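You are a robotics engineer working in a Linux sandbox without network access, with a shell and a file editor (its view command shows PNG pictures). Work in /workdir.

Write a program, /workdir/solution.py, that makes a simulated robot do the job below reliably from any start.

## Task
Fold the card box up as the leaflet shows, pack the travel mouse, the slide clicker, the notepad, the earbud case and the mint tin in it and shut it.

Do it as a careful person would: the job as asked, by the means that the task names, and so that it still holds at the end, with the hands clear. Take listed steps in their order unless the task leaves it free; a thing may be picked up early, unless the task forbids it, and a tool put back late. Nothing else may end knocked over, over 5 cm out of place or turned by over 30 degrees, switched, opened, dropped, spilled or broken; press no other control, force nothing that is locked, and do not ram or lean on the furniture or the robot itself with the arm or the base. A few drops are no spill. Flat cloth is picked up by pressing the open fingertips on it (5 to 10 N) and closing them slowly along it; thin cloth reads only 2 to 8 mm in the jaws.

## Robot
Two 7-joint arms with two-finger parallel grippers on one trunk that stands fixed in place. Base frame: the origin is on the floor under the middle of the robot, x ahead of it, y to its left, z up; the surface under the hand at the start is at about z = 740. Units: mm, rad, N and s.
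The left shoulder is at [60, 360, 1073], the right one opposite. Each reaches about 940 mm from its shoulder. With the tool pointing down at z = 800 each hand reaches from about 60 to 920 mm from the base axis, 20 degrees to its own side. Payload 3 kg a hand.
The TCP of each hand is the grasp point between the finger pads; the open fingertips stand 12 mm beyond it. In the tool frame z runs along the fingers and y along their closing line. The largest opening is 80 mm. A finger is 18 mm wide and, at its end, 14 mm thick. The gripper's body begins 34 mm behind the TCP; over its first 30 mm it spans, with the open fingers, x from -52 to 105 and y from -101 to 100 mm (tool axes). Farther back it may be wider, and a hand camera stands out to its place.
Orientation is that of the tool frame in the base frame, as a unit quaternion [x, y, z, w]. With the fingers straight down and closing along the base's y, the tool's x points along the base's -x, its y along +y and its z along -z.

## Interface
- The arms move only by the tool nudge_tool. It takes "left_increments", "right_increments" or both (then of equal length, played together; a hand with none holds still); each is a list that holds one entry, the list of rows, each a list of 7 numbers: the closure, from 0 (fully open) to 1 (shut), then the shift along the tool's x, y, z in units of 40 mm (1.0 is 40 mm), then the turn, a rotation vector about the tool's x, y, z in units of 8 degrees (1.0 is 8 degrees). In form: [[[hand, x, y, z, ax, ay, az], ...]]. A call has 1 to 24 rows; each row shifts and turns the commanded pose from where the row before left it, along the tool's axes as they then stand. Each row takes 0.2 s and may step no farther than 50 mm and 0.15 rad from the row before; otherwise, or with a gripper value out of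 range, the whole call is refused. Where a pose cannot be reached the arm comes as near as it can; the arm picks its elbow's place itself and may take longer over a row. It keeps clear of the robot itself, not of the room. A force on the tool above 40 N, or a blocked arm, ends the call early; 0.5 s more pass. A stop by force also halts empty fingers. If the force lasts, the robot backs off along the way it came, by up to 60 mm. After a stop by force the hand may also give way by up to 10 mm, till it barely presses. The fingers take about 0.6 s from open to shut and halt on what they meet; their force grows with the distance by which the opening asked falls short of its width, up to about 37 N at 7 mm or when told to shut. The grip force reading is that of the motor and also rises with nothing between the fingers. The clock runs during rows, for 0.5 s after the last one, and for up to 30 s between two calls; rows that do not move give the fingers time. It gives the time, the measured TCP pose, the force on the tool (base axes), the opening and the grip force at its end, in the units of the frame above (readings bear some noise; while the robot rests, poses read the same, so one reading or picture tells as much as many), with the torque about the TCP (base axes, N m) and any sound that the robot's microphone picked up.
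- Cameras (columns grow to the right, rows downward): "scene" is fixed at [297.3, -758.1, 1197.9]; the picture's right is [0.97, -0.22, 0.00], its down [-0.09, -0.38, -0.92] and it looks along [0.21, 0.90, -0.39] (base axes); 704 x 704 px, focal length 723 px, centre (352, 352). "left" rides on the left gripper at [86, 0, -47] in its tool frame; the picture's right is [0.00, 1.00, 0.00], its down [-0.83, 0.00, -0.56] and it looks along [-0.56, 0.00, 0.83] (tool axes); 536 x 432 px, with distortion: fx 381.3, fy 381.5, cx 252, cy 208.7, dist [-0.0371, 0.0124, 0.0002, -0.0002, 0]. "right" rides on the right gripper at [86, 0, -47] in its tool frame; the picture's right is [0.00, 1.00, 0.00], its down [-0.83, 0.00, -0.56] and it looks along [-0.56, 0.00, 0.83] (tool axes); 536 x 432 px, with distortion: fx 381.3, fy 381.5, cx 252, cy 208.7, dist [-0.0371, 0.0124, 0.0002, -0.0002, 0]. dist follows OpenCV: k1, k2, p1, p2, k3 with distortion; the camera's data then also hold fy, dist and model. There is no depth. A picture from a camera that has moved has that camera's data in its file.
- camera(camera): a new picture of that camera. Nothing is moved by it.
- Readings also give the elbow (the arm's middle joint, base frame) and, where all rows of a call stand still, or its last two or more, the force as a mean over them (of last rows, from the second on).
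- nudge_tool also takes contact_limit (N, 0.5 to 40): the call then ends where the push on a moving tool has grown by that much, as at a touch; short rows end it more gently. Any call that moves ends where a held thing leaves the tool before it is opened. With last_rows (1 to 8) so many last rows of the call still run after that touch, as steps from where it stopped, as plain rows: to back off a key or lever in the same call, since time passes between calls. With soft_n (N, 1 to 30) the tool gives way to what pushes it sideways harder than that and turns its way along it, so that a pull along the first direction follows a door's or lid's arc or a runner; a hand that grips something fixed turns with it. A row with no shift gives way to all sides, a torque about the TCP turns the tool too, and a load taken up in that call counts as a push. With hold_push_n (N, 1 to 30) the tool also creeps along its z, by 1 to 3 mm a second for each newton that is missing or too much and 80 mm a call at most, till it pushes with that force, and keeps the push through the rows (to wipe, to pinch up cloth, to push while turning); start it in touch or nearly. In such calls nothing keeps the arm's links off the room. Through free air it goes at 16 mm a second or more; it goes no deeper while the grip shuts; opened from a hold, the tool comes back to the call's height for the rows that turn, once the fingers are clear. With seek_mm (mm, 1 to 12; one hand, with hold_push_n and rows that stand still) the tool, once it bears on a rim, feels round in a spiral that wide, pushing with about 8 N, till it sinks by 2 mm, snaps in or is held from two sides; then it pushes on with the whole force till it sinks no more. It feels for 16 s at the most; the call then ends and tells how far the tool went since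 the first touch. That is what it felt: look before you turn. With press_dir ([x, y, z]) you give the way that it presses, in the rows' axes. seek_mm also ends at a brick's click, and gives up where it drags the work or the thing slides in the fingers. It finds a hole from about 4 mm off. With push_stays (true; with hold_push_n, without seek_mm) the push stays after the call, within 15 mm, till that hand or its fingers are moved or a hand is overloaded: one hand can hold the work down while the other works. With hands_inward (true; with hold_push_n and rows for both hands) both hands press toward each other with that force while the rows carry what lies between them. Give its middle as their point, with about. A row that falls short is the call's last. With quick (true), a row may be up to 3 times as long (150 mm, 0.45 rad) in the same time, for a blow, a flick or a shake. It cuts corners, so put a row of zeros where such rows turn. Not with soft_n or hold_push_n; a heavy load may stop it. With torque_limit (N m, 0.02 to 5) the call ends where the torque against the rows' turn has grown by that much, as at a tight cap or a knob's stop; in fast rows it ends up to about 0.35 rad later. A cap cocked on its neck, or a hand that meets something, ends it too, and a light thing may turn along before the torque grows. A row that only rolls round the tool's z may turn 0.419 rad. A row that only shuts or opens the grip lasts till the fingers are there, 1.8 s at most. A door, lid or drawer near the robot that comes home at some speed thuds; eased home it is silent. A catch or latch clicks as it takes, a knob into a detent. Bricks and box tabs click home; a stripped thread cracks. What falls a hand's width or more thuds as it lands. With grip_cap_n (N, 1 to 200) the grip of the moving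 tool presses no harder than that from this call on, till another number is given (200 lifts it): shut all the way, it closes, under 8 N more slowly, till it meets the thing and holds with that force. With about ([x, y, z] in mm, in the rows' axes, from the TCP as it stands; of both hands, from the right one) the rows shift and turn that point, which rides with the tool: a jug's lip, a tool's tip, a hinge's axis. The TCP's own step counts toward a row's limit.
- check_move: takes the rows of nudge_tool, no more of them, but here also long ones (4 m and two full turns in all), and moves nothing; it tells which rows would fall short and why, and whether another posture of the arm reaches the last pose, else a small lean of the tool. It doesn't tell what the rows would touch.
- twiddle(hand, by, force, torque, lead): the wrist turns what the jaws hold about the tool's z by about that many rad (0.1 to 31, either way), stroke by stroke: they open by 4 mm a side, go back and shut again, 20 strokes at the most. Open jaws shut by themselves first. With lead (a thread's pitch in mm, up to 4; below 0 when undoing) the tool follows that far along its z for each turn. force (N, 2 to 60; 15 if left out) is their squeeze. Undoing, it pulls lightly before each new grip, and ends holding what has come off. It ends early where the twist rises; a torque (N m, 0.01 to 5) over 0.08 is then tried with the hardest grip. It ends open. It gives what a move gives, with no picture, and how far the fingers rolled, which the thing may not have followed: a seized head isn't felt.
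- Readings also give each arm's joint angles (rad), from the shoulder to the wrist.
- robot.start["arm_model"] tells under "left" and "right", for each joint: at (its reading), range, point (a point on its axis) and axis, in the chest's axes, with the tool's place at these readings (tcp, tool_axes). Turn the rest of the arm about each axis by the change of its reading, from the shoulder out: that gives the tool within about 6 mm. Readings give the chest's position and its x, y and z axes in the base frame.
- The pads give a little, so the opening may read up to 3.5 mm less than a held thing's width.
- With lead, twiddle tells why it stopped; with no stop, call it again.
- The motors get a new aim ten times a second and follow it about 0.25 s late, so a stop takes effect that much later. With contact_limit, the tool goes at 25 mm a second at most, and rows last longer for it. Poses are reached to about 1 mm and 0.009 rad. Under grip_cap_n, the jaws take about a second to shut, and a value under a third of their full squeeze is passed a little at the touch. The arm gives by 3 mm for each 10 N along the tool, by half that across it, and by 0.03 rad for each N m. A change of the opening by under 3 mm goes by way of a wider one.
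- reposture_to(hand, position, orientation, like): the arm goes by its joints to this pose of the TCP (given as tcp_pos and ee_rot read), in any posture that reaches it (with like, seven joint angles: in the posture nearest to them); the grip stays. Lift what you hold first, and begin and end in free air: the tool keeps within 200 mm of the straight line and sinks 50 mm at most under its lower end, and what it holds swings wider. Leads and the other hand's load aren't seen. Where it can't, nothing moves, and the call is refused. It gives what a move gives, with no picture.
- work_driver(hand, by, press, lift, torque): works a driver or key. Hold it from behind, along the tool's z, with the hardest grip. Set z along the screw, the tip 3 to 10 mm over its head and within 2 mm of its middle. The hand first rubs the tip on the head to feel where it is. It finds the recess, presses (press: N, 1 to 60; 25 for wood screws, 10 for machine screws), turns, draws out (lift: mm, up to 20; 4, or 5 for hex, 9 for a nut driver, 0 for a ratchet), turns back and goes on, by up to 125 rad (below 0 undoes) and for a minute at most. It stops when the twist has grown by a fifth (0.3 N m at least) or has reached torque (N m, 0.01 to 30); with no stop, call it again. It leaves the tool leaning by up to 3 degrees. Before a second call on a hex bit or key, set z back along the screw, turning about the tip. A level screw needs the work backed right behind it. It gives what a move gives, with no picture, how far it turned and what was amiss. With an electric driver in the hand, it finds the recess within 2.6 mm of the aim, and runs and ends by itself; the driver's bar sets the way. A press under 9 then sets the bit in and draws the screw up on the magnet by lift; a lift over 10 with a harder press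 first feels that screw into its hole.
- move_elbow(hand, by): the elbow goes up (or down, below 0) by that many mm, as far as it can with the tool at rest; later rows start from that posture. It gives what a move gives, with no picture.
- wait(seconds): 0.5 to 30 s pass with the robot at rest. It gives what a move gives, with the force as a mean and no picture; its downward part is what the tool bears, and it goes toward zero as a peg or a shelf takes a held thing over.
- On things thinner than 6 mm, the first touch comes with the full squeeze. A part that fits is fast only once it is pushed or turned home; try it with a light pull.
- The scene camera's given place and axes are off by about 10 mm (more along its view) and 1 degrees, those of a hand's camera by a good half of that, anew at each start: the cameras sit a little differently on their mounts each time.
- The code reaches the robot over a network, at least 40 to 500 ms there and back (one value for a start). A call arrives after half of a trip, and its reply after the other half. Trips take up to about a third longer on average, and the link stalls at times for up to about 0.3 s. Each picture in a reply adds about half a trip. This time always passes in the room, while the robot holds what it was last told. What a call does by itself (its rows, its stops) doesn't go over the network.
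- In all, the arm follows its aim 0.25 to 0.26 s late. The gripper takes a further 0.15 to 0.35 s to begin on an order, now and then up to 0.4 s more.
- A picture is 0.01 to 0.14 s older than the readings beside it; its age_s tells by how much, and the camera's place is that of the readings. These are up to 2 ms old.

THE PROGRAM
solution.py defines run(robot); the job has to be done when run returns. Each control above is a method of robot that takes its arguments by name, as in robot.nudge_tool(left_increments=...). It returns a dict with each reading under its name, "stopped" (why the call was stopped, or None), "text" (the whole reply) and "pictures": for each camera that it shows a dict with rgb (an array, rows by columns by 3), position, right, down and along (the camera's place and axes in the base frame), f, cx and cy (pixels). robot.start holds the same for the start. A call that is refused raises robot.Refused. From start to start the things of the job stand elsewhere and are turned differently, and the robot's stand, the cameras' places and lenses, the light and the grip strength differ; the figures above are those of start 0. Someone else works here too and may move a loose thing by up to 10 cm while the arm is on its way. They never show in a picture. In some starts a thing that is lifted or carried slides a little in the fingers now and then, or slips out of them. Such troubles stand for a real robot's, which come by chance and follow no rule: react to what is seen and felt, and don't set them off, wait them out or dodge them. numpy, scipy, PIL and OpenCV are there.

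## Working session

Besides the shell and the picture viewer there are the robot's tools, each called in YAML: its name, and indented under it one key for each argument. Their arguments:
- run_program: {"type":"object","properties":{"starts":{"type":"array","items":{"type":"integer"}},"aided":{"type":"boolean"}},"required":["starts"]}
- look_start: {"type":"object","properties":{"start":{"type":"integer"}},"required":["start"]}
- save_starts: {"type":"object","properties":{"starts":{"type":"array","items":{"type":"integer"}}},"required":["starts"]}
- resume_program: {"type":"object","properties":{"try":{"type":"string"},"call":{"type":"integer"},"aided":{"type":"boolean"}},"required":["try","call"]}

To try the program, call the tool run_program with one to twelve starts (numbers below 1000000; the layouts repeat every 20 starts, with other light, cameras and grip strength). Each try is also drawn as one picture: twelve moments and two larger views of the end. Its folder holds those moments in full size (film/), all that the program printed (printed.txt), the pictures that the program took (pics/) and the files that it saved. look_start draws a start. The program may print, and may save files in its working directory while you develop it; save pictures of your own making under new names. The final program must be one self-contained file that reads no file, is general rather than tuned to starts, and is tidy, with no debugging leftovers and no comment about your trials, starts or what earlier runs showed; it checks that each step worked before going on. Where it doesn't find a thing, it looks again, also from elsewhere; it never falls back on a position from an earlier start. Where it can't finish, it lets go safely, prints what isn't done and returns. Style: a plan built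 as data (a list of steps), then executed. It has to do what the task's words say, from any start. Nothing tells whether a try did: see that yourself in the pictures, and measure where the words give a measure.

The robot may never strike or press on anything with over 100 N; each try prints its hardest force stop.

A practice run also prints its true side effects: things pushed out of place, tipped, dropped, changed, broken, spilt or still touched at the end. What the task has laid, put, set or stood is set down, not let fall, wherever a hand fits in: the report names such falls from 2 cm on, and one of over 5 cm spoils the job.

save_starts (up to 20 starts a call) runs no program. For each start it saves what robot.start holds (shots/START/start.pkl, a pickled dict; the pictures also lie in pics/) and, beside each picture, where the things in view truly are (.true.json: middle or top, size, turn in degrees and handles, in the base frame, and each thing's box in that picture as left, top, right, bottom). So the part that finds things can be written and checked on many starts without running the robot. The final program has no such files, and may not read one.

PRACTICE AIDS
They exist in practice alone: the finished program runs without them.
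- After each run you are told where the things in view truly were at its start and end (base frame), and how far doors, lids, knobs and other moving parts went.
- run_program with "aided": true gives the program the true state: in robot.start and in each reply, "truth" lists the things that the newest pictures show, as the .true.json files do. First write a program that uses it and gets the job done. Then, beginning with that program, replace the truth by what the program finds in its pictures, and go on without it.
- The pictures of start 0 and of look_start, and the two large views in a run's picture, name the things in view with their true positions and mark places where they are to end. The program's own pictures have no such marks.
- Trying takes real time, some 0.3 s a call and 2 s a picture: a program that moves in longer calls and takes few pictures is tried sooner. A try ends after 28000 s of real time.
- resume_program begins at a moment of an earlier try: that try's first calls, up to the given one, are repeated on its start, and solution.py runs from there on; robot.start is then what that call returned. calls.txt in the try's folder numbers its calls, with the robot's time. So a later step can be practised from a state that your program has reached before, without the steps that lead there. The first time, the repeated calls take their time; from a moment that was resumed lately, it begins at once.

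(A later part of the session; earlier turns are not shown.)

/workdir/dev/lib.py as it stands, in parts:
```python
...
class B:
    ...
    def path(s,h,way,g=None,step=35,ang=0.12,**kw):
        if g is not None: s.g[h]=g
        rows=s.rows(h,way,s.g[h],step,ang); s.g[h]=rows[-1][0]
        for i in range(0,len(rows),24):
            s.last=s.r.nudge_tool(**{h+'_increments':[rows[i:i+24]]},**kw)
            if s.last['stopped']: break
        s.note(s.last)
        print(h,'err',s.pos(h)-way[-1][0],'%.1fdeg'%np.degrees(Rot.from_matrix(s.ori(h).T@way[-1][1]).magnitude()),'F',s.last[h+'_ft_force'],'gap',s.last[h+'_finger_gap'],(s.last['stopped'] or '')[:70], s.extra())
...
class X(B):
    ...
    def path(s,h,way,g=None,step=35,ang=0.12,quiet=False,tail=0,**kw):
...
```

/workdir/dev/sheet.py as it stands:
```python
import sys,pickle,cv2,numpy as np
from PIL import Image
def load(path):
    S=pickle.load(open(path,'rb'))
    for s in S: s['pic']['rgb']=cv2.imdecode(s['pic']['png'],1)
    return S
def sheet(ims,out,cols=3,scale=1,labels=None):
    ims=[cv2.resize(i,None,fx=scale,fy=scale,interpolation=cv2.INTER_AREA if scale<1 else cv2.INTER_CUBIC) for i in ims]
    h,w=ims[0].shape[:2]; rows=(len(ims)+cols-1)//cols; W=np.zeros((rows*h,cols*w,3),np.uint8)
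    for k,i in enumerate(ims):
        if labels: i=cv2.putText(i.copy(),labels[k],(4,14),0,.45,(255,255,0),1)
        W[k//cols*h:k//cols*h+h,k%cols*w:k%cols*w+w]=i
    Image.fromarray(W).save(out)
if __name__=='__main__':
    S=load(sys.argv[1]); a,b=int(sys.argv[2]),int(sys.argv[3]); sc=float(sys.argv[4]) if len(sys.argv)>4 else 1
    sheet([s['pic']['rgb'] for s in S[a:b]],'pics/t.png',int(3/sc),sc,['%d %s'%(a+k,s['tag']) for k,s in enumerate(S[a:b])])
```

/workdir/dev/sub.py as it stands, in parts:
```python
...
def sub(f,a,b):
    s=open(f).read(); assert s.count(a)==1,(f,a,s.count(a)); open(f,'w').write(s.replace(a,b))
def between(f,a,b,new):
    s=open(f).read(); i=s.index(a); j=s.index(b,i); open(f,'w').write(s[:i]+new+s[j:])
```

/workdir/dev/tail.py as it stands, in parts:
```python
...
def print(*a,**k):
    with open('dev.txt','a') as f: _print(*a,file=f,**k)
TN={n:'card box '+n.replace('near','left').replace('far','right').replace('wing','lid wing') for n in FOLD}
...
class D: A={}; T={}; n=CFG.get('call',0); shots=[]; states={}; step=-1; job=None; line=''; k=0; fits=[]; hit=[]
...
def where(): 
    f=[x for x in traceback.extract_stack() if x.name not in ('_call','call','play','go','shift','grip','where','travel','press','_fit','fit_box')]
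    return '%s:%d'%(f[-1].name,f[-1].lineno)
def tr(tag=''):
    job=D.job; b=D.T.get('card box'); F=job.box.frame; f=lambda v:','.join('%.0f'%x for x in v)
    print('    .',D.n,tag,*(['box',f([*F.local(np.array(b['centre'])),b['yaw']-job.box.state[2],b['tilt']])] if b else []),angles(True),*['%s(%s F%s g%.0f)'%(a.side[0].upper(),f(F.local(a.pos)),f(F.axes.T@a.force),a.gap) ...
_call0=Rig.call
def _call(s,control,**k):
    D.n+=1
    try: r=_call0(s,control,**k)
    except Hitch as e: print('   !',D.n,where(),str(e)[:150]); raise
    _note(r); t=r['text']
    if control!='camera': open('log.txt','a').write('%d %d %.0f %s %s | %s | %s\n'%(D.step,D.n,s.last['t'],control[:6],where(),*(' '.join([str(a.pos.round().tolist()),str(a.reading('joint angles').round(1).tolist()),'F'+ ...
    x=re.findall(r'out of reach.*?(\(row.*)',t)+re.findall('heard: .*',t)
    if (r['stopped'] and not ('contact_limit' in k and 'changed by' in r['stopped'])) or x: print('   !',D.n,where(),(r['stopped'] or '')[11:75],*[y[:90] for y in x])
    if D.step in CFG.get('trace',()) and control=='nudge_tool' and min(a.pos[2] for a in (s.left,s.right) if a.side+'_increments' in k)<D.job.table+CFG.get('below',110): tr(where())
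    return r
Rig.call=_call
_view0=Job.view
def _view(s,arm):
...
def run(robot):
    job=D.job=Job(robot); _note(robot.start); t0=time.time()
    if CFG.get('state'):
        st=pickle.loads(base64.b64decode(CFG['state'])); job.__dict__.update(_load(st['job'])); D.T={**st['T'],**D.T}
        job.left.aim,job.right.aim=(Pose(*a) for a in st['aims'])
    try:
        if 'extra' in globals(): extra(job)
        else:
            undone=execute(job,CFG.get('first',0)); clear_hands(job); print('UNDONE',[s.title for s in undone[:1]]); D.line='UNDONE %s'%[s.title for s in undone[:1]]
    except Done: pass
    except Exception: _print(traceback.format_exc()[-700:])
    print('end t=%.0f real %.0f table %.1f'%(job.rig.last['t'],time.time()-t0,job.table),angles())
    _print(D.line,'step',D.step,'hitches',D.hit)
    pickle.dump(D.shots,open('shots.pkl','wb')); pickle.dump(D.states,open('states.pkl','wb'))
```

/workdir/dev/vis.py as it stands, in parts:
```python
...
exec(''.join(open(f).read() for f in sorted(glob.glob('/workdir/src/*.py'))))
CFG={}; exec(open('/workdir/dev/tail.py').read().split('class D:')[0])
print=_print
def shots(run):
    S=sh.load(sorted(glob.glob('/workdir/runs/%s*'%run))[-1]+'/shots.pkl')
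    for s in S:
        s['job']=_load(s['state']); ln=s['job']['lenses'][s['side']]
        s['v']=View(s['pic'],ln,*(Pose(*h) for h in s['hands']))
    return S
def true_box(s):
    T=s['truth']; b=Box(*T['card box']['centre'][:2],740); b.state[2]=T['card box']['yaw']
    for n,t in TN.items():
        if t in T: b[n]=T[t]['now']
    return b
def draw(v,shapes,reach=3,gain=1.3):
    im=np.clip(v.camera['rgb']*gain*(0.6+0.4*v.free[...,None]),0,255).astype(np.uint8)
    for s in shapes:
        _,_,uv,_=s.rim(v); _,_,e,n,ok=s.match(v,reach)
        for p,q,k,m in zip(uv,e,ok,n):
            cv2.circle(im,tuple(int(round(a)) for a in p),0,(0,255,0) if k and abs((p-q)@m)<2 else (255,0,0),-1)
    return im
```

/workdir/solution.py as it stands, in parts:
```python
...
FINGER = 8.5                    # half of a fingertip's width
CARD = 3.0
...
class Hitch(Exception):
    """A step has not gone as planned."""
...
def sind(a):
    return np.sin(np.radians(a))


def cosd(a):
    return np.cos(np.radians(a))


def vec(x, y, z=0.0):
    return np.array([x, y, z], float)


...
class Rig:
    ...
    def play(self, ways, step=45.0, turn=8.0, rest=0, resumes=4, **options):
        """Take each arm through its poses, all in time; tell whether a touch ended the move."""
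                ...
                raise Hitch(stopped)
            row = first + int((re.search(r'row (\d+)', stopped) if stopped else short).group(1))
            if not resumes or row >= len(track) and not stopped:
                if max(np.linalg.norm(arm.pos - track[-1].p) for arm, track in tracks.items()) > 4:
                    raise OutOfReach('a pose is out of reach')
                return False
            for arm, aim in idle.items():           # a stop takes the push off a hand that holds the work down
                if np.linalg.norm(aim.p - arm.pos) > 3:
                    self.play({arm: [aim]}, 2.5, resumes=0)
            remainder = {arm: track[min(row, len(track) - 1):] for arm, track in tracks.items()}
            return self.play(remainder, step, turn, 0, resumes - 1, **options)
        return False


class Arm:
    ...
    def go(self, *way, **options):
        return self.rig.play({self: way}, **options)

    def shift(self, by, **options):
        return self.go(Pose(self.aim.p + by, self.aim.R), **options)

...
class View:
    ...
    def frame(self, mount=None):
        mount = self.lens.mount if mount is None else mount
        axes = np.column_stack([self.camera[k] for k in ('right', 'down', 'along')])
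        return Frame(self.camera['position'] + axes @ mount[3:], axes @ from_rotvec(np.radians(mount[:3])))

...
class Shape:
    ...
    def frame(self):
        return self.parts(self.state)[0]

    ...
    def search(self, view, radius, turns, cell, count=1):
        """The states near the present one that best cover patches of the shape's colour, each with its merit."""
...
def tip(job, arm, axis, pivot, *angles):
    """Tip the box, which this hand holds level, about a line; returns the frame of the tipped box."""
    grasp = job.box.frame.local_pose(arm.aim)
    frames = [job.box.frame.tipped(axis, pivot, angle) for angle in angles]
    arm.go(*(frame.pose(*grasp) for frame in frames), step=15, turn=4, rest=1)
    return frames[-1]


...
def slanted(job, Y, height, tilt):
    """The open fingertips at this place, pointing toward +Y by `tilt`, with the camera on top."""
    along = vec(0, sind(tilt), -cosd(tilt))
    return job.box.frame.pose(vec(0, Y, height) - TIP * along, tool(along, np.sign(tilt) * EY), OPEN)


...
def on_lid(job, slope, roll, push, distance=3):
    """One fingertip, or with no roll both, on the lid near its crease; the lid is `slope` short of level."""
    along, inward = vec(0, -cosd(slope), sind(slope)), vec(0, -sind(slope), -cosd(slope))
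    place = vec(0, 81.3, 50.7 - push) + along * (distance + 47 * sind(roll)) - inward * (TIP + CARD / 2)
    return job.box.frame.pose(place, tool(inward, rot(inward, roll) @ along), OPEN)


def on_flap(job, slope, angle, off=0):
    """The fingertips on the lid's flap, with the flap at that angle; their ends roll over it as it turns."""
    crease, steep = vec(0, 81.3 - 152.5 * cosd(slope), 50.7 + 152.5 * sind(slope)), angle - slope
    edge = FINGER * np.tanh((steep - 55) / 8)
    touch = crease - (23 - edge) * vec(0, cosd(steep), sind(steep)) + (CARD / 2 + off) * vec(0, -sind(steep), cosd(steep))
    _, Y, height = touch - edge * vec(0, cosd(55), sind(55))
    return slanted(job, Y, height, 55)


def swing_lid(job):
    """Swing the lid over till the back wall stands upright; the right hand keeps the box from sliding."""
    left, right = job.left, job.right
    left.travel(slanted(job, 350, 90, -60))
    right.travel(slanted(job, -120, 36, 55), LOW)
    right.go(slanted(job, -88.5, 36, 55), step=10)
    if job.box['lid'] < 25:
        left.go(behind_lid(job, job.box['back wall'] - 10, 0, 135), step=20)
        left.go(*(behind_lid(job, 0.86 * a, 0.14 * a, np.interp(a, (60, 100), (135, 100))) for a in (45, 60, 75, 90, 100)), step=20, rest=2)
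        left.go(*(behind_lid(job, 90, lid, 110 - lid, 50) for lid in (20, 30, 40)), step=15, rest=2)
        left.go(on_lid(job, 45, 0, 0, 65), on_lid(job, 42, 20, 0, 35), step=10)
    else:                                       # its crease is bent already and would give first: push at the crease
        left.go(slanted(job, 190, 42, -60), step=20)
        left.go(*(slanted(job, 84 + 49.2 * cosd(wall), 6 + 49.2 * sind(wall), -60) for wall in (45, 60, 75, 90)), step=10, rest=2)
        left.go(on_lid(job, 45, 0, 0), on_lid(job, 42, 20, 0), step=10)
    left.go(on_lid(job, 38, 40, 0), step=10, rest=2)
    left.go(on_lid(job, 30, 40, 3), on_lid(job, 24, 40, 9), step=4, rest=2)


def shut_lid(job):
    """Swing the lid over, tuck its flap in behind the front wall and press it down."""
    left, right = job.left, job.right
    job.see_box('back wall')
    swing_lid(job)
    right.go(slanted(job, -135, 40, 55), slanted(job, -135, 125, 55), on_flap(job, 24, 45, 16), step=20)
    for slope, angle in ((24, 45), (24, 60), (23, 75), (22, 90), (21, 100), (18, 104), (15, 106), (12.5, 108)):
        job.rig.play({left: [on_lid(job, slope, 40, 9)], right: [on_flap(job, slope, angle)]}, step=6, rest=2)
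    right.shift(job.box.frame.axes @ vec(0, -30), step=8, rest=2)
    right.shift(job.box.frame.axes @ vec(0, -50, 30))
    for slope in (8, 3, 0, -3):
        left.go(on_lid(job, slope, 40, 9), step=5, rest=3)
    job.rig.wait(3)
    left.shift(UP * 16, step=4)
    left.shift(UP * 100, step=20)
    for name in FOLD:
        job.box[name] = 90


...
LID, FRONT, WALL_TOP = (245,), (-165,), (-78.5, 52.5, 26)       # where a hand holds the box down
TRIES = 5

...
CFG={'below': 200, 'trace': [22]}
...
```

```bash
cd /workdir; cat > dev/build.py <<'EOF'
"""build.py [final] [from=RUN:STEP,RUN:STEP] [last=N] [trace=1,2] [retry=1] [extra=file]"""
import sys,glob,pickle,base64,re,os
src=''.join(open(f).read() for f in sorted(glob.glob('/workdir/src/*.py')))
a=dict(x.split('=') if '=' in x else (x,1) for x in sys.argv[1:]); cfg={}
if 'final' not in a:
    if 'from' in a:
        cfg['moments']=[]
        for item in a['from'].split(','):
            r,k=item.split(':'); d='/workdir/runs/'+r
            if not os.path.isdir(d): d=sorted(glob.glob(d+'*'))[-1]
            st=pickle.load(open(d+'/states.pkl','rb'))[int(k)]
            t=float(re.search(r'^%s .* call %d t=(\d+)'%(k,st['call']),open(d+'/dev.txt').read(),re.M).group(1))
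            cfg['moments'].append(dict(state=base64.b64encode(pickle.dumps(st)).decode(),first=int(k),call=st['call'],t=t)); print('resume',d.split('/')[-1],'call',st['call'],'t',t)
    for k in ('last','retry','below','first','more'):
        if k in a: cfg[k]=int(a[k])
    for k in ('trace','skip'):
        if k in a: cfg[k]=[int(x) for x in a[k].split(',')]
    src+='\nCFG=%r\n'%cfg+open('/workdir/dev/tail.py').read()
    if 'extra' in a: src+=open(a['extra']).read()
compile(src,'solution.py','exec'); open('/workdir/solution.py','w').write(src)
EOF
python3 - <<'EOF'
exec(open('/workdir/dev/sub.py').read())
T='/workdir/dev/tail.py'
sub(T,"""    if CFG.get('state'):
""","""    if CFG.get('moments'):
        m=min(CFG['moments'],key=lambda m:abs(m['t']-robot.start['t'])); CFG.update({**m,'first':CFG.get('first',m['first'])}); D.n=m['call']
        if 'more' in CFG: CFG['last']=CFG['first']+CFG['more']
""")
sub(T,"""    print('    .',D.n,tag,""","""    if D.step>=22 and b:
        w,l,lf=(D.T[TN[n]]['now'] for n in ('back wall','lid','lid flap')); u=lambda a:np.array([cosd(a),sind(a)])
        c=np.array([81.3,1.5])+49.2*u(w)+152.5*u(w+l); tag+=' s%.0f crease(%s) tip(%s)'%(180-w-l,f(c),f(c+41*u(w+l+lf)))
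    print('    .',D.n,tag,""")
between(Dd,"def on_flap(","def swing_lid(",'''def on_flap(job, slope, angle, distance):
    """The upper edge of the fingertips on the lid's flap, that far from its crease, with the flap at that angle."""
    crease, steep = vec(0, 81.3 - 152.5 * cosd(slope), 50.7 + 152.5 * sind(slope)), angle - slope
    touch = crease - distance * vec(0, cosd(steep), sind(steep)) + CARD / 2 * vec(0, -sind(steep), cosd(steep))
    _, Y, height = touch - FINGER * vec(0, cosd(55), sind(55))
    return slanted(job, Y, height, 55)


''')
between(Dd,"    right.go(slanted(job, -135, 40, 55), slanted(job, -135, 125, 55)","    right.shift(job.box.frame.axes @ vec(0, -30), step=8",'''    right.go(slanted(job, -135, 40, 55), slanted(job, -135, 120, 55), on_flap(job, 22, 0, 42), step=20)
    for slope, angle, distance in ((22, 20, 40), (22, 40, 36), (22, 60, 33), (22, 80, 32), (21, 95, 32), (21, 104, 31), (18, 105, 26), (15, 105, 20), (12.5, 104, 15)):
        job.rig.play({left: [on_lid(job, slope + 2, 40, 9)], right: [on_flap(job, slope, angle, distance)]}, step=6, rest=2)
''')
EOF
cat dev/sub.py; python3 dev/build.py from=074_start15:22,074_start3:22,074_start18:22,074_start7:10 trace=10,22,23 below=150 retry=0 more=1
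```

```text
A,B,C,Dd,E,F=['/workdir/src/'+n for n in ('a_base.py','b_sight.py','c_job.py','d_fold.py','e_pack.py','f_plan.py')]
def sub(f,a,b):
    s=open(f).read(); assert s.count(a)==1,(f,a,s.count(a)); open(f,'w').write(s.replace(a,b))
def between(f,a,b,new):
    s=open(f).read(); i=s.index(a); j=s.index(b,i); open(f,'w').write(s[:i]+new+s[j:])
resume 074_start15 call 504 t 1051.0
resume 074_start3 call 523 t 1171.0
resume 074_start18 call 506 t 1081.0
resume 074_start7 call 233 t 462.0
```

resume_program:
  try: "074_start15"
  call: 504
  aided: true

```text
start 15: the program ran to its end; ended at 1182 s after 58 calls; force stops 1, the hardest at 40 N; side effects: none; picture: runs/075_start15/film.png
truly, at the start (base frame, mm): card box middle [450.0, 193.0, 741.0], turned 10.0 degrees; card box inside top [450.0, 195.0, 743.0], turned 10.0 degrees; slide clicker middle [513.0, -99.0, 749.0], turned -111.0 degrees; notepad middle [592.0, -241.0, 750.0], turned -42.0 degrees; earbud case middle [409.0, -185.0, 751.0], turned -112.0 degrees; mint tin middle [505.0, -188.0, 749.0], turned 70.0 degrees; green bag roll middle [545.0, -375.0, 822.0], turned -90.0 degrees; box leaflet middle [718.0, 141.0, 873.0], turned -92.0 degrees; black bag roll middle [450.0, -375.0, 822.0], turned -90.0 degrees; card box right front ear middle [588.0, 109.0, 741.0], turned to -0.0 degrees (shut 90.0, open 0.0); card box right side middle [569.0, 214.0, 741.0], turned to 0.0 degrees (shut 90.0, open 0.0); blue bag roll middle [355.0, -375.0, 822.0], turned -90.0 degrees; rod middle [450.0, -464.0, 760.0], turned -90.0 degrees; rod middle [450.0, -504.0, 760.0], turned -90.0 degrees; rod rest middle [450.0, -505.0, 751.0], turned 0.0 degrees; rod middle [450.0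, -544.0, 760.0], turned -90.0 degrees
truly, at the end (base frame, mm): card box middle [401.0, 69.0, 741.0], turned 0.0 degrees; blue bag roll middle [355.0, -375.0, 822.0], turned -90.0 degrees; black bag roll middle [450.0, -375.0, 822.0], turned -90.0 degrees; green bag roll middle [545.0, -375.0, 822.0], turned -90.0 degrees; rod middle [450.0, -464.0, 760.0], turned -90.0 degrees; card box wall top middle [400.0, -10.0, 791.0], turned to 89.6 degrees (shut 90.0, open 0.0); rod middle [450.0, -504.0, 760.0], turned -90.0 degrees; rod rest middle [450.0, -505.0, 751.0], turned 0.0 degrees; card box front wall middle [400.0, -13.0, 766.0], turned to 89.5 degrees (shut 90.0, open 0.0); card box inner wall middle [400.0, -7.0, 766.0], turned to 90.9 degrees (shut 90.0, open 0.0); rod middle [450.0, -544.0, 760.0], turned -90.0 degrees; card box lid middle [401.0, 75.0, 787.0], turned to 94.1 degrees (shut 90.0, open 0.0); card box left side middle [304.0, 69.0, 766.0], turned to 89.5 degrees (shut 90.0, open 0.0); card box right side middle [497.0, 68.0, 766.0], turned to 89.5 degrees (shut 90.0, open 0.0); card box left lid wing middle [309.0, 73.0, 768.0], turned to 90.4 degrees (shut 90.0, open 0.0); card box back wall middle [401.0, 151.0, 766.0], turned to 88.2 degrees (shut 90.0, open 0.0)
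truly, parts that move: card box right front ear turns from 90 (shut) to 0 (open) degrees: -0 at the start, -27.2 to 150.4 on the way, 89.6 at the end; card box right side turns from 90 (shut) to 0 (open) degrees: 0 at the start, 0 to 147.8 on the way, 89.5 at the end; card box front wall turns from 90 (shut) to 0 (open) degrees: -0 at the start, -0.7 to 90.6 on the way, 89.5 at the end; card box right back ear turns from 90 (shut) to 0 (open) degrees: 0 at the start, -27.5 to 147.6 on the way, 89.5 at the end; card box wall top turns from 90 (shut) to 0 (open) degrees: -0 at the start, -0.2 to 89.6 on the way, 89.6 at the end; card box inner wall turns from 90 (shut) to 0 (open) degrees: -0 at the start, -0 to 122.5 on the way, 90.9 at the end; card box back wall turns from 90 (shut) to 0 (open) degrees: -0 at the start, -1.9 to 90.6 on the way, 88.2 at the end; card box lid turns from 90 (shut) to 0 (open) degrees: 0 at the start, -3.7 to 94.1 on the way, 94.1 at the end
UNDONE [] step 23 hitches []
```

resume_program:
  try: "074_start7"
  call: 233
  aided: true

```text
start 7: the program ran to its end; ended at 565 s after 55 calls; force stops 0; side effects: none; picture: runs/076_start7/film.png
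truly, at the start (base frame, mm): card box middle [496.0, 173.0, 741.0], turned -17.0 degrees; travel mouse middle [425.0, -165.0, 754.0], turned -122.0 degrees; card box inside top [497.0, 175.0, 743.0], turned -17.0 degrees; slide clicker middle [592.0, -202.0, 749.0], turned 170.0 degrees; notepad middle [673.0, -108.0, 750.0], turned 51.0 degrees; earbud case middle [539.0, -107.0, 751.0], turned -174.0 degrees; mint tin middle [678.0, -190.0, 749.0], turned -159.0 degrees; black bag roll middle [550.0, -375.0, 822.0], turned -90.0 degrees; blue bag roll middle [455.0, -375.0, 822.0], turned -90.0 degrees; green bag roll middle [645.0, -375.0, 822.0], turned -90.0 degrees; card box back wall middle [528.0, 275.0, 741.0], turned to -0.0 degrees (shut 90.0, open 0.0); card box right back ear middle [643.0, 239.0, 741.0], turned to 0.0 degrees (shut 90.0, open 0.0); card box right side middle [612.0, 138.0, 741.0], turned to 0.0 degrees (shut 90.0, open 0.0); card box left back ear middle [412.0, 310.0, 741.0], turned to 0.0 degrees (shut 90.0, open 0.0); card box left side middle [381.0, 209.0, 741.0], turned to 0.0 degrees (shut 90.0, open 0.0); card box lid middle [558.0, 371.0, 741.0], turned to 0.0 degrees (shut 90.0, open 0.0)
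truly, at the end (base frame, mm): card box middle [445.0, 69.0, 741.0], turned 1.0 degrees; travel mouse middle [425.0, -165.0, 754.0], turned -122.0 degrees; card box inside top [445.0, 71.0, 743.0], turned 1.0 degrees; slide clicker middle [592.0, -202.0, 749.0], turned 170.0 degrees; notepad middle [673.0, -108.0, 750.0], turned 51.0 degrees; earbud case middle [539.0, -107.0, 751.0], turned -174.0 degrees; mint tin middle [678.0, -190.0, 749.0], turned -159.0 degrees; blue bag roll middle [455.0, -375.0, 822.0], turned -90.0 degrees; card box right back ear middle [514.0, 151.0, 766.0], turned to 83.5 degrees (shut 90.0, open 0.0); black bag roll middle [550.0, -375.0, 822.0], turned -90.0 degrees; card box left back ear middle [375.0, 150.0, 766.0], turned to 84.2 degrees (shut 90.0, open 0.0); card box wall top middle [446.0, -9.0, 791.0], turned to 84.7 degrees (shut 90.0, open 0.0); card box right side middle [542.0, 70.0, 766.0], turned to 89.1 degrees (shut 90.0, open 0.0); card box back wall middle [444.0, 176.0, 742.0], turned to 0.0 degrees (shut 90.0, open 0.0); card box left side middle [348.0, 68.0, 766.0], turned to 89.1 degrees (shut 90.0, open 0.0); card box inner wall middle [446.0, -5.0, 767.0], turned to 94.5 degrees (shut 90.0, open 0.0)
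truly, parts that move: card box back wall turns from 90 (shut) to 0 (open) degrees: -0 at the start, -1.5 to 4.1 on the way, 0 at the end; card box right back ear turns from 90 (shut) to 0 (open) degrees: 0 at the start, -19.8 to 147.5 on the way, 83.5 at the end; card box right side turns from 90 (shut) to 0 (open) degrees: 0 at the start, 0 to 145 on the way, 89.1 at the end; card box left back ear turns from 90 (shut) to 0 (open) degrees: 0 at the start, -7.2 to 148.8 on the way, 84.2 at the end; card box left side turns from 90 (shut) to 0 (open) degrees: 0 at the start, 0 to 145.5 on the way, 89.1 at the end; card box lid turns from 90 (shut) to 0 (open) degrees: 0 at the start, -3.3 to 4.8 on the way, -0 at the end; card box front wall turns from 90 (shut) to 0 (open) degrees: -0 at the start, -1.8 to 91.8 on the way, 89.4 at the end; card box right lid wing turns from 90 (shut) to 0 (open) degrees: 0 at the start, 0 to 94.4 on the way, 49.3 at the end
 step 12 hitches []
```

```bash
cd /workdir; ls runs | tail -2; for r in $(ls runs | tail -2); do cut -c1-200 runs/$r/dev.txt; done
```

```text
075_start15
076_start7
22 shut the lid call 504 t=1051 box [400  70   0]
  see#0  0.98 0.95 0.98 0.47 0.35 0.76 0.76 moved [1 0 0] bw=35 (38) | FW90 wt82 iw98 bw38 lf48 ns89 nfe90 nbe85 nw90 fs89 ffe90 fbe85 fw91
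    . 510 swing_lid:1316 s143 crease(242,123) tip(245,164) box 1,1,1,0,0  L(1,362,97 F-0,0,1 g80)
    . 511 swing_lid:1317 s143 crease(242,123) tip(245,164) box 1,1,1,0,0  L(1,362,97 F1,-0,-0 g80) R(1,-128,44 F1,-1,0 g80)
    . 512 swing_lid:1318 s143 crease(242,123) tip(245,164) box 1,1,1,0,0  L(1,362,97 F-0,0,-1 g80) R(-0,-98,42 F-0,0,0 g80)
    . 513 swing_lid:1320 s143 crease(242,123) tip(245,164) box 1,1,1,0,0  L(-0,262,77 F0,-1,0 g80) R(-0,-99,42 F-0,0,1 g80)
    . 514 swing_lid:1321 s134 crease(226,141) tip(223,182) box 1,1,1,0,0 l8 L(0,83,148 F0,1,1 g80) R(-0,-99,42 F0,1,1 g80)
    . 515 swing_lid:1322 s49 crease(-20,165) tip(-61,165) box 1,1,1,0,0 bw90 l41 L(-1,46,112 F1,1,1 g80) R(-1,-98,42 F-1,-0,0 g80)
    . 516 swing_lid:1323 s42 crease(-33,152) tip(-74,147) box -0,-0,1,0,0 l48 fbe90 L(0,52,94 F1,3,1 g80) R(-1,-99,42 F-0,-1,0 g80)
    . 517 swing_lid:1328 s38 crease(-40,144) tip(-80,136) box -0,-0,1,0,0 l52 nbe90 L(1,63,82 F0,1,4 g80) R(-0,-99,42 F-1,-1,0 g80)
    . 518 swing_lid:1329 s21 crease(-61,106) tip(-98,87) box -0,-0,1,0,0 l68 L(1,57,74 F2,2,24 g79) R(-1,-99,42 F-1,0,0 g80)
    . 519 shut_lid:1337 s21 crease(-61,106) tip(-98,87) box -0,-0,1,0,0  L(1,57,74 F2,-1,24 g79) R(0,-113,125 F0,0,-0 g80)
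    . 520 shut_lid:1339 s21 crease(-61,106) tip(-98,87) box -0,-0,1,0,0  L(1,57,74 F2,2,25 g79) R(1,-115,111 F1,1,0 g80)
    . 521 shut_lid:1339 s21 crease(-61,106) tip(-98,87) box -1,-0,1,0,0  L(1,57,74 F1,1,24 g79) R(-1,-110,98 F1,1,-0 g80)
    . 522 shut_lid:1339 s21 crease(-61,106) tip(-92,79) box -1,-0,1,0,0 lf62 L(1,57,74 F0,2,24 g79) R(-1,-102,89 F1,-1,0 g80)
    . 523 shut_lid:1339 s21 crease(-61,106) tip(-84,72) box -1,-0,1,0,0 lf77 L(1,57,74 F0,3,24 g79) R(-1,-95,82 F-0,-2,-0 g80)
    . 524 shut_lid:1339 s20 crease(-61,104) tip(-74,65) box -1,-0,1,0,0 l70 lf92 L(1,57,74 F1,3,25 g79) R(-1,-87,75 F-2,-4,0 g80)
    . 525 shut_lid:1339 s21 crease(-61,105) tip(-69,64) box -1,-0,1,0,0 lf99 L(0,57,74 F0,4,25 g79) R(-0,-83,75 F1,-3,-1 g80)
    . 526 shut_lid:1339 s19 crease(-63,100) tip(-67,59) box -0,-0,1,0,0 lf103 L(1,56,73 F-1,3,27 g79) R(-1,-83,72 F-0,-4,-2 g80)
    . 527 shut_lid:1339 s16 crease(-66,92) tip(-69,51) box -0,-0,1,0,0 l74 lf101 L(1,54,72 F-1,5,28 g79) R(-1,-85,70 F0,-5,-3 g80)
    . 528 shut_lid:1339 s14 crease(-67,87) tip(-70,46) box -0,-0,1,0,0 l76 L(1,53,71 F-2,4,26 g79) R(-1,-85,68 F0,-5,-4 g80)
    . 529 shut_lid:1340 s12 crease(-68,82) tip(-72,42) box -0,-0,1,0,0 l78 lf97 L(1,53,70 F2,2,25 g80) R(-0,-113,68 F0,1,0 g80)
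    . 530 shut_lid:1341 s12 crease(-68,82) tip(-72,41) box -0,-0,1,0,0  L(1,53,70 F3,2,25 g80) R(1,-164,98 F0,1,0 g80)
    . 531 shut_lid:1343 s4 crease(-71,63) tip(-71,22) box -1,-0,1,0,0 l85 lf94 L(1,50,66 F0,2,23 g80) R(1,-164,98 F-0,-0,1 g80)
    . 532 shut_lid:1343 s0 crease(-72,51) tip(-69,10) box -0,-0,1,0,0 l89 L(1,49,64 F-2,2,21 g80) R(1,-164,98 F-0,-0,0 g80)
    . 533 shut_lid:1343 s-2 crease(-71,44) tip(-67,3) box -0,-1,1,0,0 l92 L(1,48,62 F0,5,24 g80) R(1,-164,98 F0,-0,0 g80)
    . 534 shut_lid:1343 s-2 crease(-72,44) tip(-67,3) box -0,-1,1,0,0  L(1,47,62 F-1,9,28 g80) R(1,-164,98 F1,-0,-1 g80)
    . 536 shut_lid:1345 s-2 crease(-71,44) tip(-67,3) box -0,-2,1,0,0  L(-0,46,69 F-0,0,0 g80) R(1,-164,98 F-1,-0,0 g80)
  see#1  1.00 0.70 0.64 0.52 0.96 0.96 1.00 moved [0 1 0] ERR [ 0.1  3.4 -0.5] l=91 (93) | lf88
23 press the lid and the front home call 541 t=1124 box [400  71  -1]
    . 544 press_shut:1355 s-2 crease(-71,44) tip(-71,3) box -0,-3,1,1,0  R(-3,-55,99 F-0,0,-0 g80)
    . 545 press_shut:1356 s-2 crease(-71,44) tip(-71,3) box -0,-3,1,1,0  R(2,-49,60 F-2,1,-1 g80)
    . 546 press_shut:1357 s-2 crease(-71,44) tip(-71,3) box -0,-3,1,1,0  R(1,-51,72 F1,-0,0 g80)
    . 547 pin:917 s-2 crease(-71,44) tip(-71,3) box -0,-3,1,1,0  R(0,-76,65 F0,0,1 g80)
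    . 548 pin:918 s-3 crease(-71,43) tip(-72,2) box -0,-3,1,1,0 wt86 iw94 lf86 R(0,-75,64 F-7,-2,26 g80)
    . 549 press_shut:1360 s-3 crease(-71,43) tip(-72,2) box -0,-3,1,1,0  R(0,-75,64 F-6,-5,28 g80)
    . 550 press_shut:1360 s-3 crease(-71,42) tip(-72,1) box -0,-3,1,1,0 wt88 iw92 R(1,-75,64 F-8,-3,31 g80)
    . 551 press_shut:1360 s-3 crease(-71,42) tip(-72,1) box -0,-3,1,1,0  R(1,-75,64 F-10,-5,36 g80)
    . 554 press_shut:1362 s-4 crease(-71,40) tip(-72,-1) box 1,-2,1,1,0 l94 R(1,-76,66 F-1,-1,-0 g80)
    . 555 press_shut:1363 s-4 crease(-71,40) tip(-72,-1) box 1,-2,1,1,0  R(1,-75,125 F-0,-0,-0 g80)
  see#2  0.97 0.70 0.65 0.67 0.97 0.97 0.98 moved [2 0 0] ERR [ 1.1  2.9 -0.5] l=97 (94) | bw88
UNDONE []
end t=1182 real 91 table 740.3 FW90 wt90 iw91 bw88 l94 lf84 ns90 nfe90 nbe90 nw90 fs90 ffe90 fbe90 fw91
10 roll the inner wall in call 233 t=462 box [472  80  -1]
    . 234 roll_front:1198 box -0,-0,2,1,0 FW49 wt11 iw32 ns83 nfe84 nbe84 fs83 ffe86 fbe84 L(0,238,41 F-0,0,0 g80)
    . 235 pin:917 box -0,-0,2,1,0  L(-1,241,18 F-0,-0,0 g80)
    . 236 pin:918 box -0,-0,1,1,0  L(-1,241,15 F-7,1,22 g80)
    . 237 roll_front:1212 box -0,-0,1,1,0  L(-1,241,15 F-8,1,22 g80) R(-2,-174,132 F-0,1,0 g62)
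    . 238 roll_front:1213 box -0,-0,1,1,0  L(-1,241,15 F-7,0,22 g80) R(2,-174,86 F0,-0,-0 g62)
    . 239 roll_front:1214 box -0,-0,1,1,0 FW91 wt21 iw55 nfe92 ffe92 L(-1,241,15 F-6,0,21 g80) R(2,-85,63 F2,-2,2 g62)
    . 240 roll_front:1217 box -0,-0,1,-0,0 wt25 iw65 L(-1,241,15 F-6,1,21 g80) R(2,-70,60 F-1,-2,3 g43)
    . 241 roll_front:1217 box -0,-0,1,-0,0 wt28 iw80 L(-1,241,15 F-6,0,22 g80) R(2,-69,51 F0,0,3 g41)
    . 242 roll_front:1217 box -0,-0,1,-0,0 wt26 iw97 L(-1,241,15 F-6,1,22 g80) R(2,-69,45 F-1,-0,8 g35)
    . 243 roll_front:1217 box -0,-0,1,-0,0 FW89 wt28 iw109 nfe90 ffe90 L(-1,241,15 F-6,1,21 g80) R(3,-71,43 F-1,-1,12 g29)
    . 244 roll_front:1217 box -0,-0,1,-0,0 wt33 iw114 L(-1,241,15 F-6,2,23 g80) R(3,-72,41 F0,1,14 g23)
    . 245 roll_front:1218 box -0,-0,2,-0,0 FW91 wt52 iw124 L(-1,241,15 F-6,1,21 g80) R(3,-78,36 F1,0,10 g9)
    . 246 roll_front:1224 box -0,-0,1,-0,0 wt56 iw121 L(-1,241,15 F-6,-0,22 g80) R(3,-78,36 F2,0,8 g10)
    . 247 roll_front:1228 box -0,-0,2,-0,0 wt59 L(-1,241,15 F-5,0,22 g80) R(3,-78,32 F0,-1,12 g9)
    . 248 roll_front:1228 box -0,-0,2,-0,0 iw120 L(-1,241,15 F-5,1,21 g80) R(3,-78,27 F1,-0,13 g9)
    . 249 roll_front:1228 box -0,-0,2,-0,0  L(-1,241,15 F-5,1,21 g80) R(3,-78,21 F-1,-3,12 g9)
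    . 250 roll_front:1228 box -0,-0,2,-0,0 wt61 L(-1,241,15 F-5,0,20 g80) R(3,-78,21 F-3,-3,20 g9)
    . 251 roll_front:1228 box -0,-0,2,-0,0 wt64 iw116 L(-1,241,15 F-4,1,21 g80) R(3,-78,20 F-5,-7,30 g9)
    . 252 roll_front:1228 box -0,-0,2,-0,0  L(-1,241,15 F-3,1,20 g80) R(3,-78,20 F-5,-7,30 g9)
    . 253 roll_front:1228 box -0,-0,2,-0,0 wt74 iw106 L(-1,241,15 F-3,2,20 g80) R(3,-78,19 F-6,-8,32 g10)
   ! 254 roll_front:1228  heard: click, click
    . 254 roll_front:1228 box -0,-0,2,-0,0 wt80 iw99 L(-0,241,15 F-3,1,20 g80) R(3,-78,19 F-6,-9,36 g10)
    . 256 roll_front:1228 box 1,-0,2,1,0 wt85 iw96 L(-0,241,15 F-4,2,20 g80) R(4,-78,18 F-4,-7,33 g10)
    . 258 roll_front:1232 box 1,-0,2,1,0 wt88 iw92 L(-0,241,15 F-4,3,21 g80) R(4,-78,18 F0,-1,13 g10)
    . 259 roll_front:1233 box 1,-0,2,1,0  L(-0,241,15 F-4,1,21 g80) R(4,-78,18 F-0,1,1 g36)
    . 260 roll_front:1234 box 1,-0,2,1,0  L(-0,241,15 F-4,2,20 g80) R(2,-80,81 F-1,-0,-0 g36)
    . 261 roll_front:1235 box 1,-0,2,1,0  L(-2,241,50 F-0,-0,0 g80) R(3,-80,81 F1,0,-1 g36)
  see#0  0.98 0.83 0.84 0.98 0.98 0.98 moved [0 0 0] FW=90 (89) | ns89 fs89
11 raise the far wing call 266 t=527 box [472  80  -1]
  see#1  0.87 0.86 0.87 0.88 moved [ 9 -2  1] fw=51 (49) | wt85 iw94 fw49
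end t=565 real 92 table 740.1 FW89 wt85 iw94 ns89 nfe90 nbe84 fs89 ffe90 fbe84 fw49
```

```bash
cd /workdir; python3 - <<'EOF'
exec(open('/workdir/dev/sub.py').read())
T='/workdir/dev/tail.py'
sub(T,"""tr(where())
    return r
""","""tr(where())
    if D.n==CFG.get('fault'): raise Hitch('injected')
    return r
""")
sub('/workdir/dev/build.py',"'first','more')","'first','more','fault')")
sub(A,"self.play({arm: [aim]}, 2.5, resumes=0)","self.play({arm: [aim]}, 2.5, resumes=resumes - 1)")
EOF
python3 dev/build.py from=074_start7:10 trace=10 below=150 more=0 fault=243; sed -i 's/^TRIES = 5/TRIES = 2/' solution.py
```

```text
resume 074_start7 call 233 t 462.0
```

resume_program:
  try: "074_start7"
  call: 233
  aided: true

```text
start 7: the program ran to its end; ended at 542 s after 40 calls; force stops 0; side effects: none; picture: runs/077_start7/film.png
truly, at the start (base frame, mm): card box middle [496.0, 173.0, 741.0], turned -17.0 degrees; travel mouse middle [425.0, -165.0, 754.0], turned -122.0 degrees; card box inside top [497.0, 175.0, 743.0], turned -17.0 degrees; slide clicker middle [592.0, -202.0, 749.0], turned 170.0 degrees; notepad middle [673.0, -108.0, 750.0], turned 51.0 degrees; earbud case middle [539.0, -107.0, 751.0], turned -174.0 degrees; mint tin middle [678.0, -190.0, 749.0], turned -159.0 degrees; black bag roll middle [550.0, -375.0, 822.0], turned -90.0 degrees; blue bag roll middle [455.0, -375.0, 822.0], turned -90.0 degrees; green bag roll middle [645.0, -375.0, 822.0], turned -90.0 degrees; card box back wall middle [528.0, 275.0, 741.0], turned to -0.0 degrees (shut 90.0, open 0.0); card box right back ear middle [643.0, 239.0, 741.0], turned to 0.0 degrees (shut 90.0, open 0.0); card box right side middle [612.0, 138.0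, 741.0], turned to 0.0 degrees (shut 90.0, open 0.0); card box left back ear middle [412.0, 310.0, 741.0], turned to 0.0 degrees (shut 90.0, open 0.0); card box left side middle [381.0, 209.0, 741.0], turned to 0.0 degrees (shut 90.0, open 0.0); card box lid middle [558.0, 371.0, 741.0], turned to 0.0 degrees (shut 90.0, open 0.0)
truly, at the end (base frame, mm): card box middle [474.0, 99.0, 742.0], turned -1.0 degrees; travel mouse middle [425.0, -165.0, 754.0], turned -122.0 degrees; card box inside top [474.0, 100.0, 743.0], turned -1.0 degrees; slide clicker middle [592.0, -202.0, 749.0], turned 170.0 degrees; notepad middle [673.0, -108.0, 750.0], turned 51.0 degrees; earbud case middle [539.0, -107.0, 751.0], turned -174.0 degrees; mint tin middle [678.0, -190.0, 749.0], turned -159.0 degrees; blue bag roll middle [455.0, -375.0, 822.0], turned -90.0 degrees; black bag roll middle [550.0, -375.0, 822.0], turned -90.0 degrees; card box lid flap middle [477.0, 402.0, 742.0], turned to 0.8 degrees (shut 90.0, open 0.0); green bag roll middle [645.0, -375.0, 822.0], turned -90.0 degrees; card box left lid wing middle [365.0, 310.0, 742.0], turned to 0.6 degrees (shut 90.0, open 0.0); card box inner wall middle [472.0, -4.0, 807.0], turned to 57.6 degrees (shut 90.0, open 0.0); card box lid middle [476.0, 306.0, 741.0], turned to 0.0 degrees (shut 90.0, open 0.0); card box wall top middle [472.0, -15.0, 783.0], turned to 11.9 degrees (shut 90.0, open 0.0); rod middle [550.0, -464.0, 760.0], turned -90.0 degrees
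truly, parts that move: card box back wall turns from 90 (shut) to 0 (open) degrees: -0 at the start, -0 to -0 on the way, -0 at the end; card box right back ear turns from 90 (shut) to 0 (open) degrees: 0 at the start, 0 to 83.6 on the way, 83.4 at the end; card box right side turns from 90 (shut) to 0 (open) degrees: 0 at the start, 0 to 84.9 on the way, 84.9 at the end; card box left back ear turns from 90 (shut) to 0 (open) degrees: 0 at the start, 0 to 84.3 on the way, 84.2 at the end; card box left side turns from 90 (shut) to 0 (open) degrees: 0 at the start, 0 to 83.5 on the way, 83.5 at the end; card box lid turns from 90 (shut) to 0 (open) degrees: 0 at the start, 0 to 1.6 on the way, 0 at the end; card box inner wall turns from 90 (shut) to 0 (open) degrees: 32.5 at the start, 32.5 to 109 on the way, 57.6 at the end; card box right front ear turns from 90 (shut) to 0 (open) degrees: 85.5 at the start, 84 to 92.8 on the way, 84 at the end
UNDONE ['roll the inner wall in'] step 10 hitches [10, 10]
```

```bash
cd /workdir; r=$(ls runs | tail -1); echo $r; tail -n +11 runs/$r/dev.txt | cut -c1-170; ls runs/$r runs/$r/pics | head -40
```

```text
077_start7
    . 242 roll_front:1217 box -0,1,1,-0,0 FW88 iw97 nfe89 ffe89 L(-1,241,15 F-0,1,2 g80) R(2,-69,47 F1,-1,4 g38)
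    . 243 roll_front:1217 box -0,1,2,-0,0 wt22 iw102 L(-1,241,15 F-9,1,29 g80) R(2,-69,46 F1,1,3 g35)
HITCH 243 [('roll_front', 1217), ('go', 212), ('play', 177)]
    . 243  box -0,1,2,-0,0  L(-1,241,15 F-9,1,29 g80) R(2,-69,46 F1,1,3 g35)
roll the inner wall in: injected
    . 244 clear_hands:1647 box -0,1,2,-0,0 FW54 wt12 iw55 nfe84 ffe86 L(-1,241,15 F-8,2,27 g80) R(1,-82,94 F-1,-0,0 g34)
    . 245 clear_hands:1647 box -0,2,1,-0,0  L(-0,240,55 F0,1,1 g80) R(1,-81,93 F0,1,1 g34)
  see#0  0.95 0.92 0.81 0.93 0.95 0.76 moved [0 1 0] FW=41 (54) | iw54
10 roll the inner wall in call 250 t=496 box [472  81  -1]
    . 251 roll_front:1198 box 0,1,1,-0,0  L(-3,239,41 F-0,0,-0 g80)
    . 252 pin:917 box 0,1,1,-0,0  L(2,240,18 F1,-0,-0 g80)
    . 253 pin:918 box 0,1,1,-0,0  L(2,241,15 F-8,-0,25 g80)
    . 254 roll_front:1212 box 0,1,2,-0,0 FW51 L(2,241,15 F-8,-1,25 g80) R(1,-122,123 F-0,1,1 g62)
    . 255 roll_front:1213 box 0,1,2,-0,0  L(2,241,15 F-9,-1,26 g80) R(-1,-120,81 F1,-0,2 g62)
    . 256 roll_front:1214 box 0,1,1,-0,0 FW48 wt15 iw71 L(2,241,15 F-9,0,24 g80) R(-1,-83,43 F1,1,2 g62)
    . 257 roll_front:1217 box 1,1,2,-0,0 FW76 wt10 iw53 nfe87 ffe87 L(3,241,15 F-5,2,25 g80) R(0,-73,44 F1,-7,0 g42)
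    . 258 roll_front:1217 box 1,1,3,-0,1 iw56 L(3,242,15 F-5,1,25 g80) R(0,-72,45 F1,-8,0 g41)
    . 259 roll_front:1217 box 1,2,2,-0,1 wt8 iw66 L(3,242,15 F-6,4,25 g80) R(0,-72,42 F1,-6,-1 g37)
    . 260 roll_front:1217 box 1,2,1,-0,0 FW73 wt1 iw83 L(3,242,15 F-5,5,24 g80) R(0,-76,37 F0,-10,3 g33)
    . 261 roll_front:1217 box 1,2,1,-0,0 iw90 L(3,242,15 F-4,5,26 g80) R(0,-78,34 F-3,-10,4 g31)
    . 262 roll_front:1218 box 1,2,1,-0,0 FW68 iw94 L(3,242,15 F-4,5,25 g80) R(0,-81,33 F-0,-9,5 g30)
HITCH 266 [('roll_front', 1223)]
    . 266  box 1,2,1,-0,0  L(3,242,15 F-5,5,24 g80) R(0,-81,33 F-1,-9,6 g30)
roll the inner wall in: the inner wall has not turned down
    . 267 clear_hands:1641 box 1,16,7,-0,3 FW44 wt8 iw109 l2 nfe83 ffe84 L(3,242,15 F-1,1,-0 g80) R(1,-81,32 F0,-0,-1 g23)
    . 268 clear_hands:1643 box 2,18,1,-0,0 FW50 wt15 iw89 l0 L(4,242,15 F0,-0,4 g80) R(1,-81,33 F-1,2,-0 g32)
    . 269 clear_hands:1647 box 2,18,2,-0,0 wt12 iw58 L(4,242,15 F-0,-1,4 g80) R(-0,-81,83 F1,1,0 g32)
    . 270 clear_hands:1647 box 2,18,2,-0,0  L(3,242,64 F-0,0,-0 g80) R(-0,-81,83 F0,0,-0 g32)
UNDONE ['roll the inner wall in']
end t=542 real 61 table 740.1 FW51 wt12 iw58 ns84 nfe84 nbe84 fs85 ffe84 fbe83
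runs/077_start7:
calls.txt
dev.txt
film
film.png
log.txt
pics
printed.txt
shots.pkl
solution.py
states.pkl

runs/077_start7/pics:
275_left.json
275_left.png
293_left.json
293_left.png
```

```bash
cd /workdir; cat dev/vis.py dev/spot_test.py | head -70; python3 - <<'EOF'
import sys; sys.path.insert(0,'/workdir/dev')
import pickle,glob
for r in sorted(glob.glob('/workdir/runs/07[045]_*'))+glob.glob('/workdir/runs/064*'):
    try: S=pickle.load(open(r+'/shots.pkl','rb'))
    except Exception: continue
    x=[(i,s['tag'],round(s['truth']['card box lid']['now'])) for i,s in enumerate(S) if s['tag'].startswith(('22','23')) and 'card box lid' in s['truth'] and s['truth']['card box lid']['now']>20]
    if x: print(r[14:],len(x),x[:3])
EOF
```

```text
import sys,glob,time,pickle; sys.path.insert(0,'/workdir/dev')
import sheet as sh
exec(''.join(open(f).read() for f in sorted(glob.glob('/workdir/src/*.py'))))
CFG={}; exec(open('/workdir/dev/tail.py').read().split('class D:')[0])
print=_print
def shots(run):
    S=sh.load(sorted(glob.glob('/workdir/runs/%s*'%run))[-1]+'/shots.pkl')
    for s in S:
        s['job']=_load(s['state']); ln=s['job']['lenses'][s['side']]
        s['v']=View(s['pic'],ln,*(Pose(*h) for h in s['hands']))
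    return S
def true_box(s):
    T=s['truth']; b=Box(*T['card box']['centre'][:2],740); b.state[2]=T['card box']['yaw']
    for n,t in TN.items():
        if t in T: b[n]=T[t]['now']
    return b
def draw(v,shapes,reach=3,gain=1.3):
    im=np.clip(v.camera['rgb']*gain*(0.6+0.4*v.free[...,None]),0,255).astype(np.uint8)
    for s in shapes:
        _,_,uv,_=s.rim(v); _,_,e,n,ok=s.match(v,reach)
        for p,q,k,m in zip(uv,e,ok,n):
            cv2.circle(im,tuple(int(round(a)) for a in p),0,(0,255,0) if k and abs((p-q)@m)<2 else (255,0,0),-1)
    return im
import sys; sys.path.insert(0,'dev')
from vis import *
import pickle
from vis import _load
np.set_printoptions(precision=1,suppress=True,linewidth=200)
def mkjob(run,k):
    st=pickle.load(open(glob.glob('runs/%s/states.pkl'%run)[0],'rb'))[k]
    class R: start={'%s_%s'%(s,n):v for s,a in zip(('left','right'),st['aims']) for n,v in (('tcp_pos',a[0]),('ee_rot',Rotation.from_matrix(a[1]).as_quat()),('finger_gap',80))}
    job=Job(R); job.__dict__.update(_load(st['job'])); return job
if __name__=='__main__':
  for run in ('070_start2','070_start12','070_start19'):
    for k in range(17,22):
        job=mkjob(run,k); name,place,heading,*push=PLAN[k].arguments; push=push[0] if push else (0,0)
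        solid=job.things[name]; room,grasp=best_grasp(job.right,surroundings(job,name),solid,solid.frame); hold=solid.frame.local_pose(grasp)
        pose=best_spot(job,name,hold,place,heading,push); lp=job.box.frame.local_pose(pose); pts=surroundings(job,name)
        turned=pose.R@hold.R.T; c=job.box.frame.local(pose.p-turned@hold.p)
        print(run,name,'grasp room %.1f'%room,'hold',hold.p[:2],'tcp',lp.p[:2],'cam',lp.R[:2,0],'centre',c[:2],'hand %.1f'%hand_room(job.right,pts,pose),'thing %.1f'%thing_room(pts,solid,Frame(pose.p-turned@hold.p,turned)))
070_start12 1 [(49, '22/561 l', 80)]
070_start19 10 [(49, '22/552 l', 51), (50, '22/556 l', 51), (51, '22/558 l', 51)]
070_start2 1 [(48, '22/527 l', 80)]
074_start0 24 [(54, '22/570 l', 54), (55, '22/573 l', 54), (56, '22/576 l', 54)]
074_start15 25 [(48, '22/540 l', 54), (49, '22/543 l', 54), (50, '22/547 l', 54)]
074_start17 23 [(50, '22/545 l', 53), (51, '22/548 l', 53), (52, '22/552 l', 53)]
074_start18 26 [(57, '22/541 l', 53), (58, '22/544 l', 53), (59, '22/546 l', 53)]
074_start3 24 [(55, '22/558 l', 54), (56, '22/561 l', 54), (57, '22/565 l', 54)]
074_start4 28 [(56, '22/576 l', 54), (57, '22/578 l', 54), (58, '22/581 l', 54)]
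074_start8 21 [(47, '22/516 l', 53), (48, '22/519 l', 53), (49, '22/521 l', 53)]
075_start15 2 [(1, '22/541 l', 93), (2, '23/560 l', 94)]
064_start1 2 [(54, '22/551 l', 92), (55, '23/564 l', 94)]
064_start11 6 [(54, '22/535 l', 20), (55, '22/537 l', 20), (56, '22/553 l', 21)]
064_start16 6 [(54, '22/528 l', 20), (55, '22/530 l', 20), (56, '22/547 l', 21)]
064_start14 6 [(50, '22/504 l', 20), (51, '22/507 l', 20), (52, '22/521 l', 21)]
```

```bash
cd /workdir; cat > /tmp/v.py <<'EOF'
import sys; sys.path.insert(0,'/workdir/dev')
from vis import *
ims=[];lab=[]
for run,idx in (('075_start15',(1,2)),('074_start15',(48,49)),('070_start2',(48,)),('074_start18',(57,))):
    S=shots(run)
    for i in idx:
        b=true_box(S[i]); ims.append(draw(S[i]['v'],[b])); lab.append('%s %d l%.0f'%(run,i,b['lid']))
sh.sheet(ims,'/tmp/s.png',3,1.0,lab)
EOF
python3 /tmp/v.py
```

```text
(no output)
```

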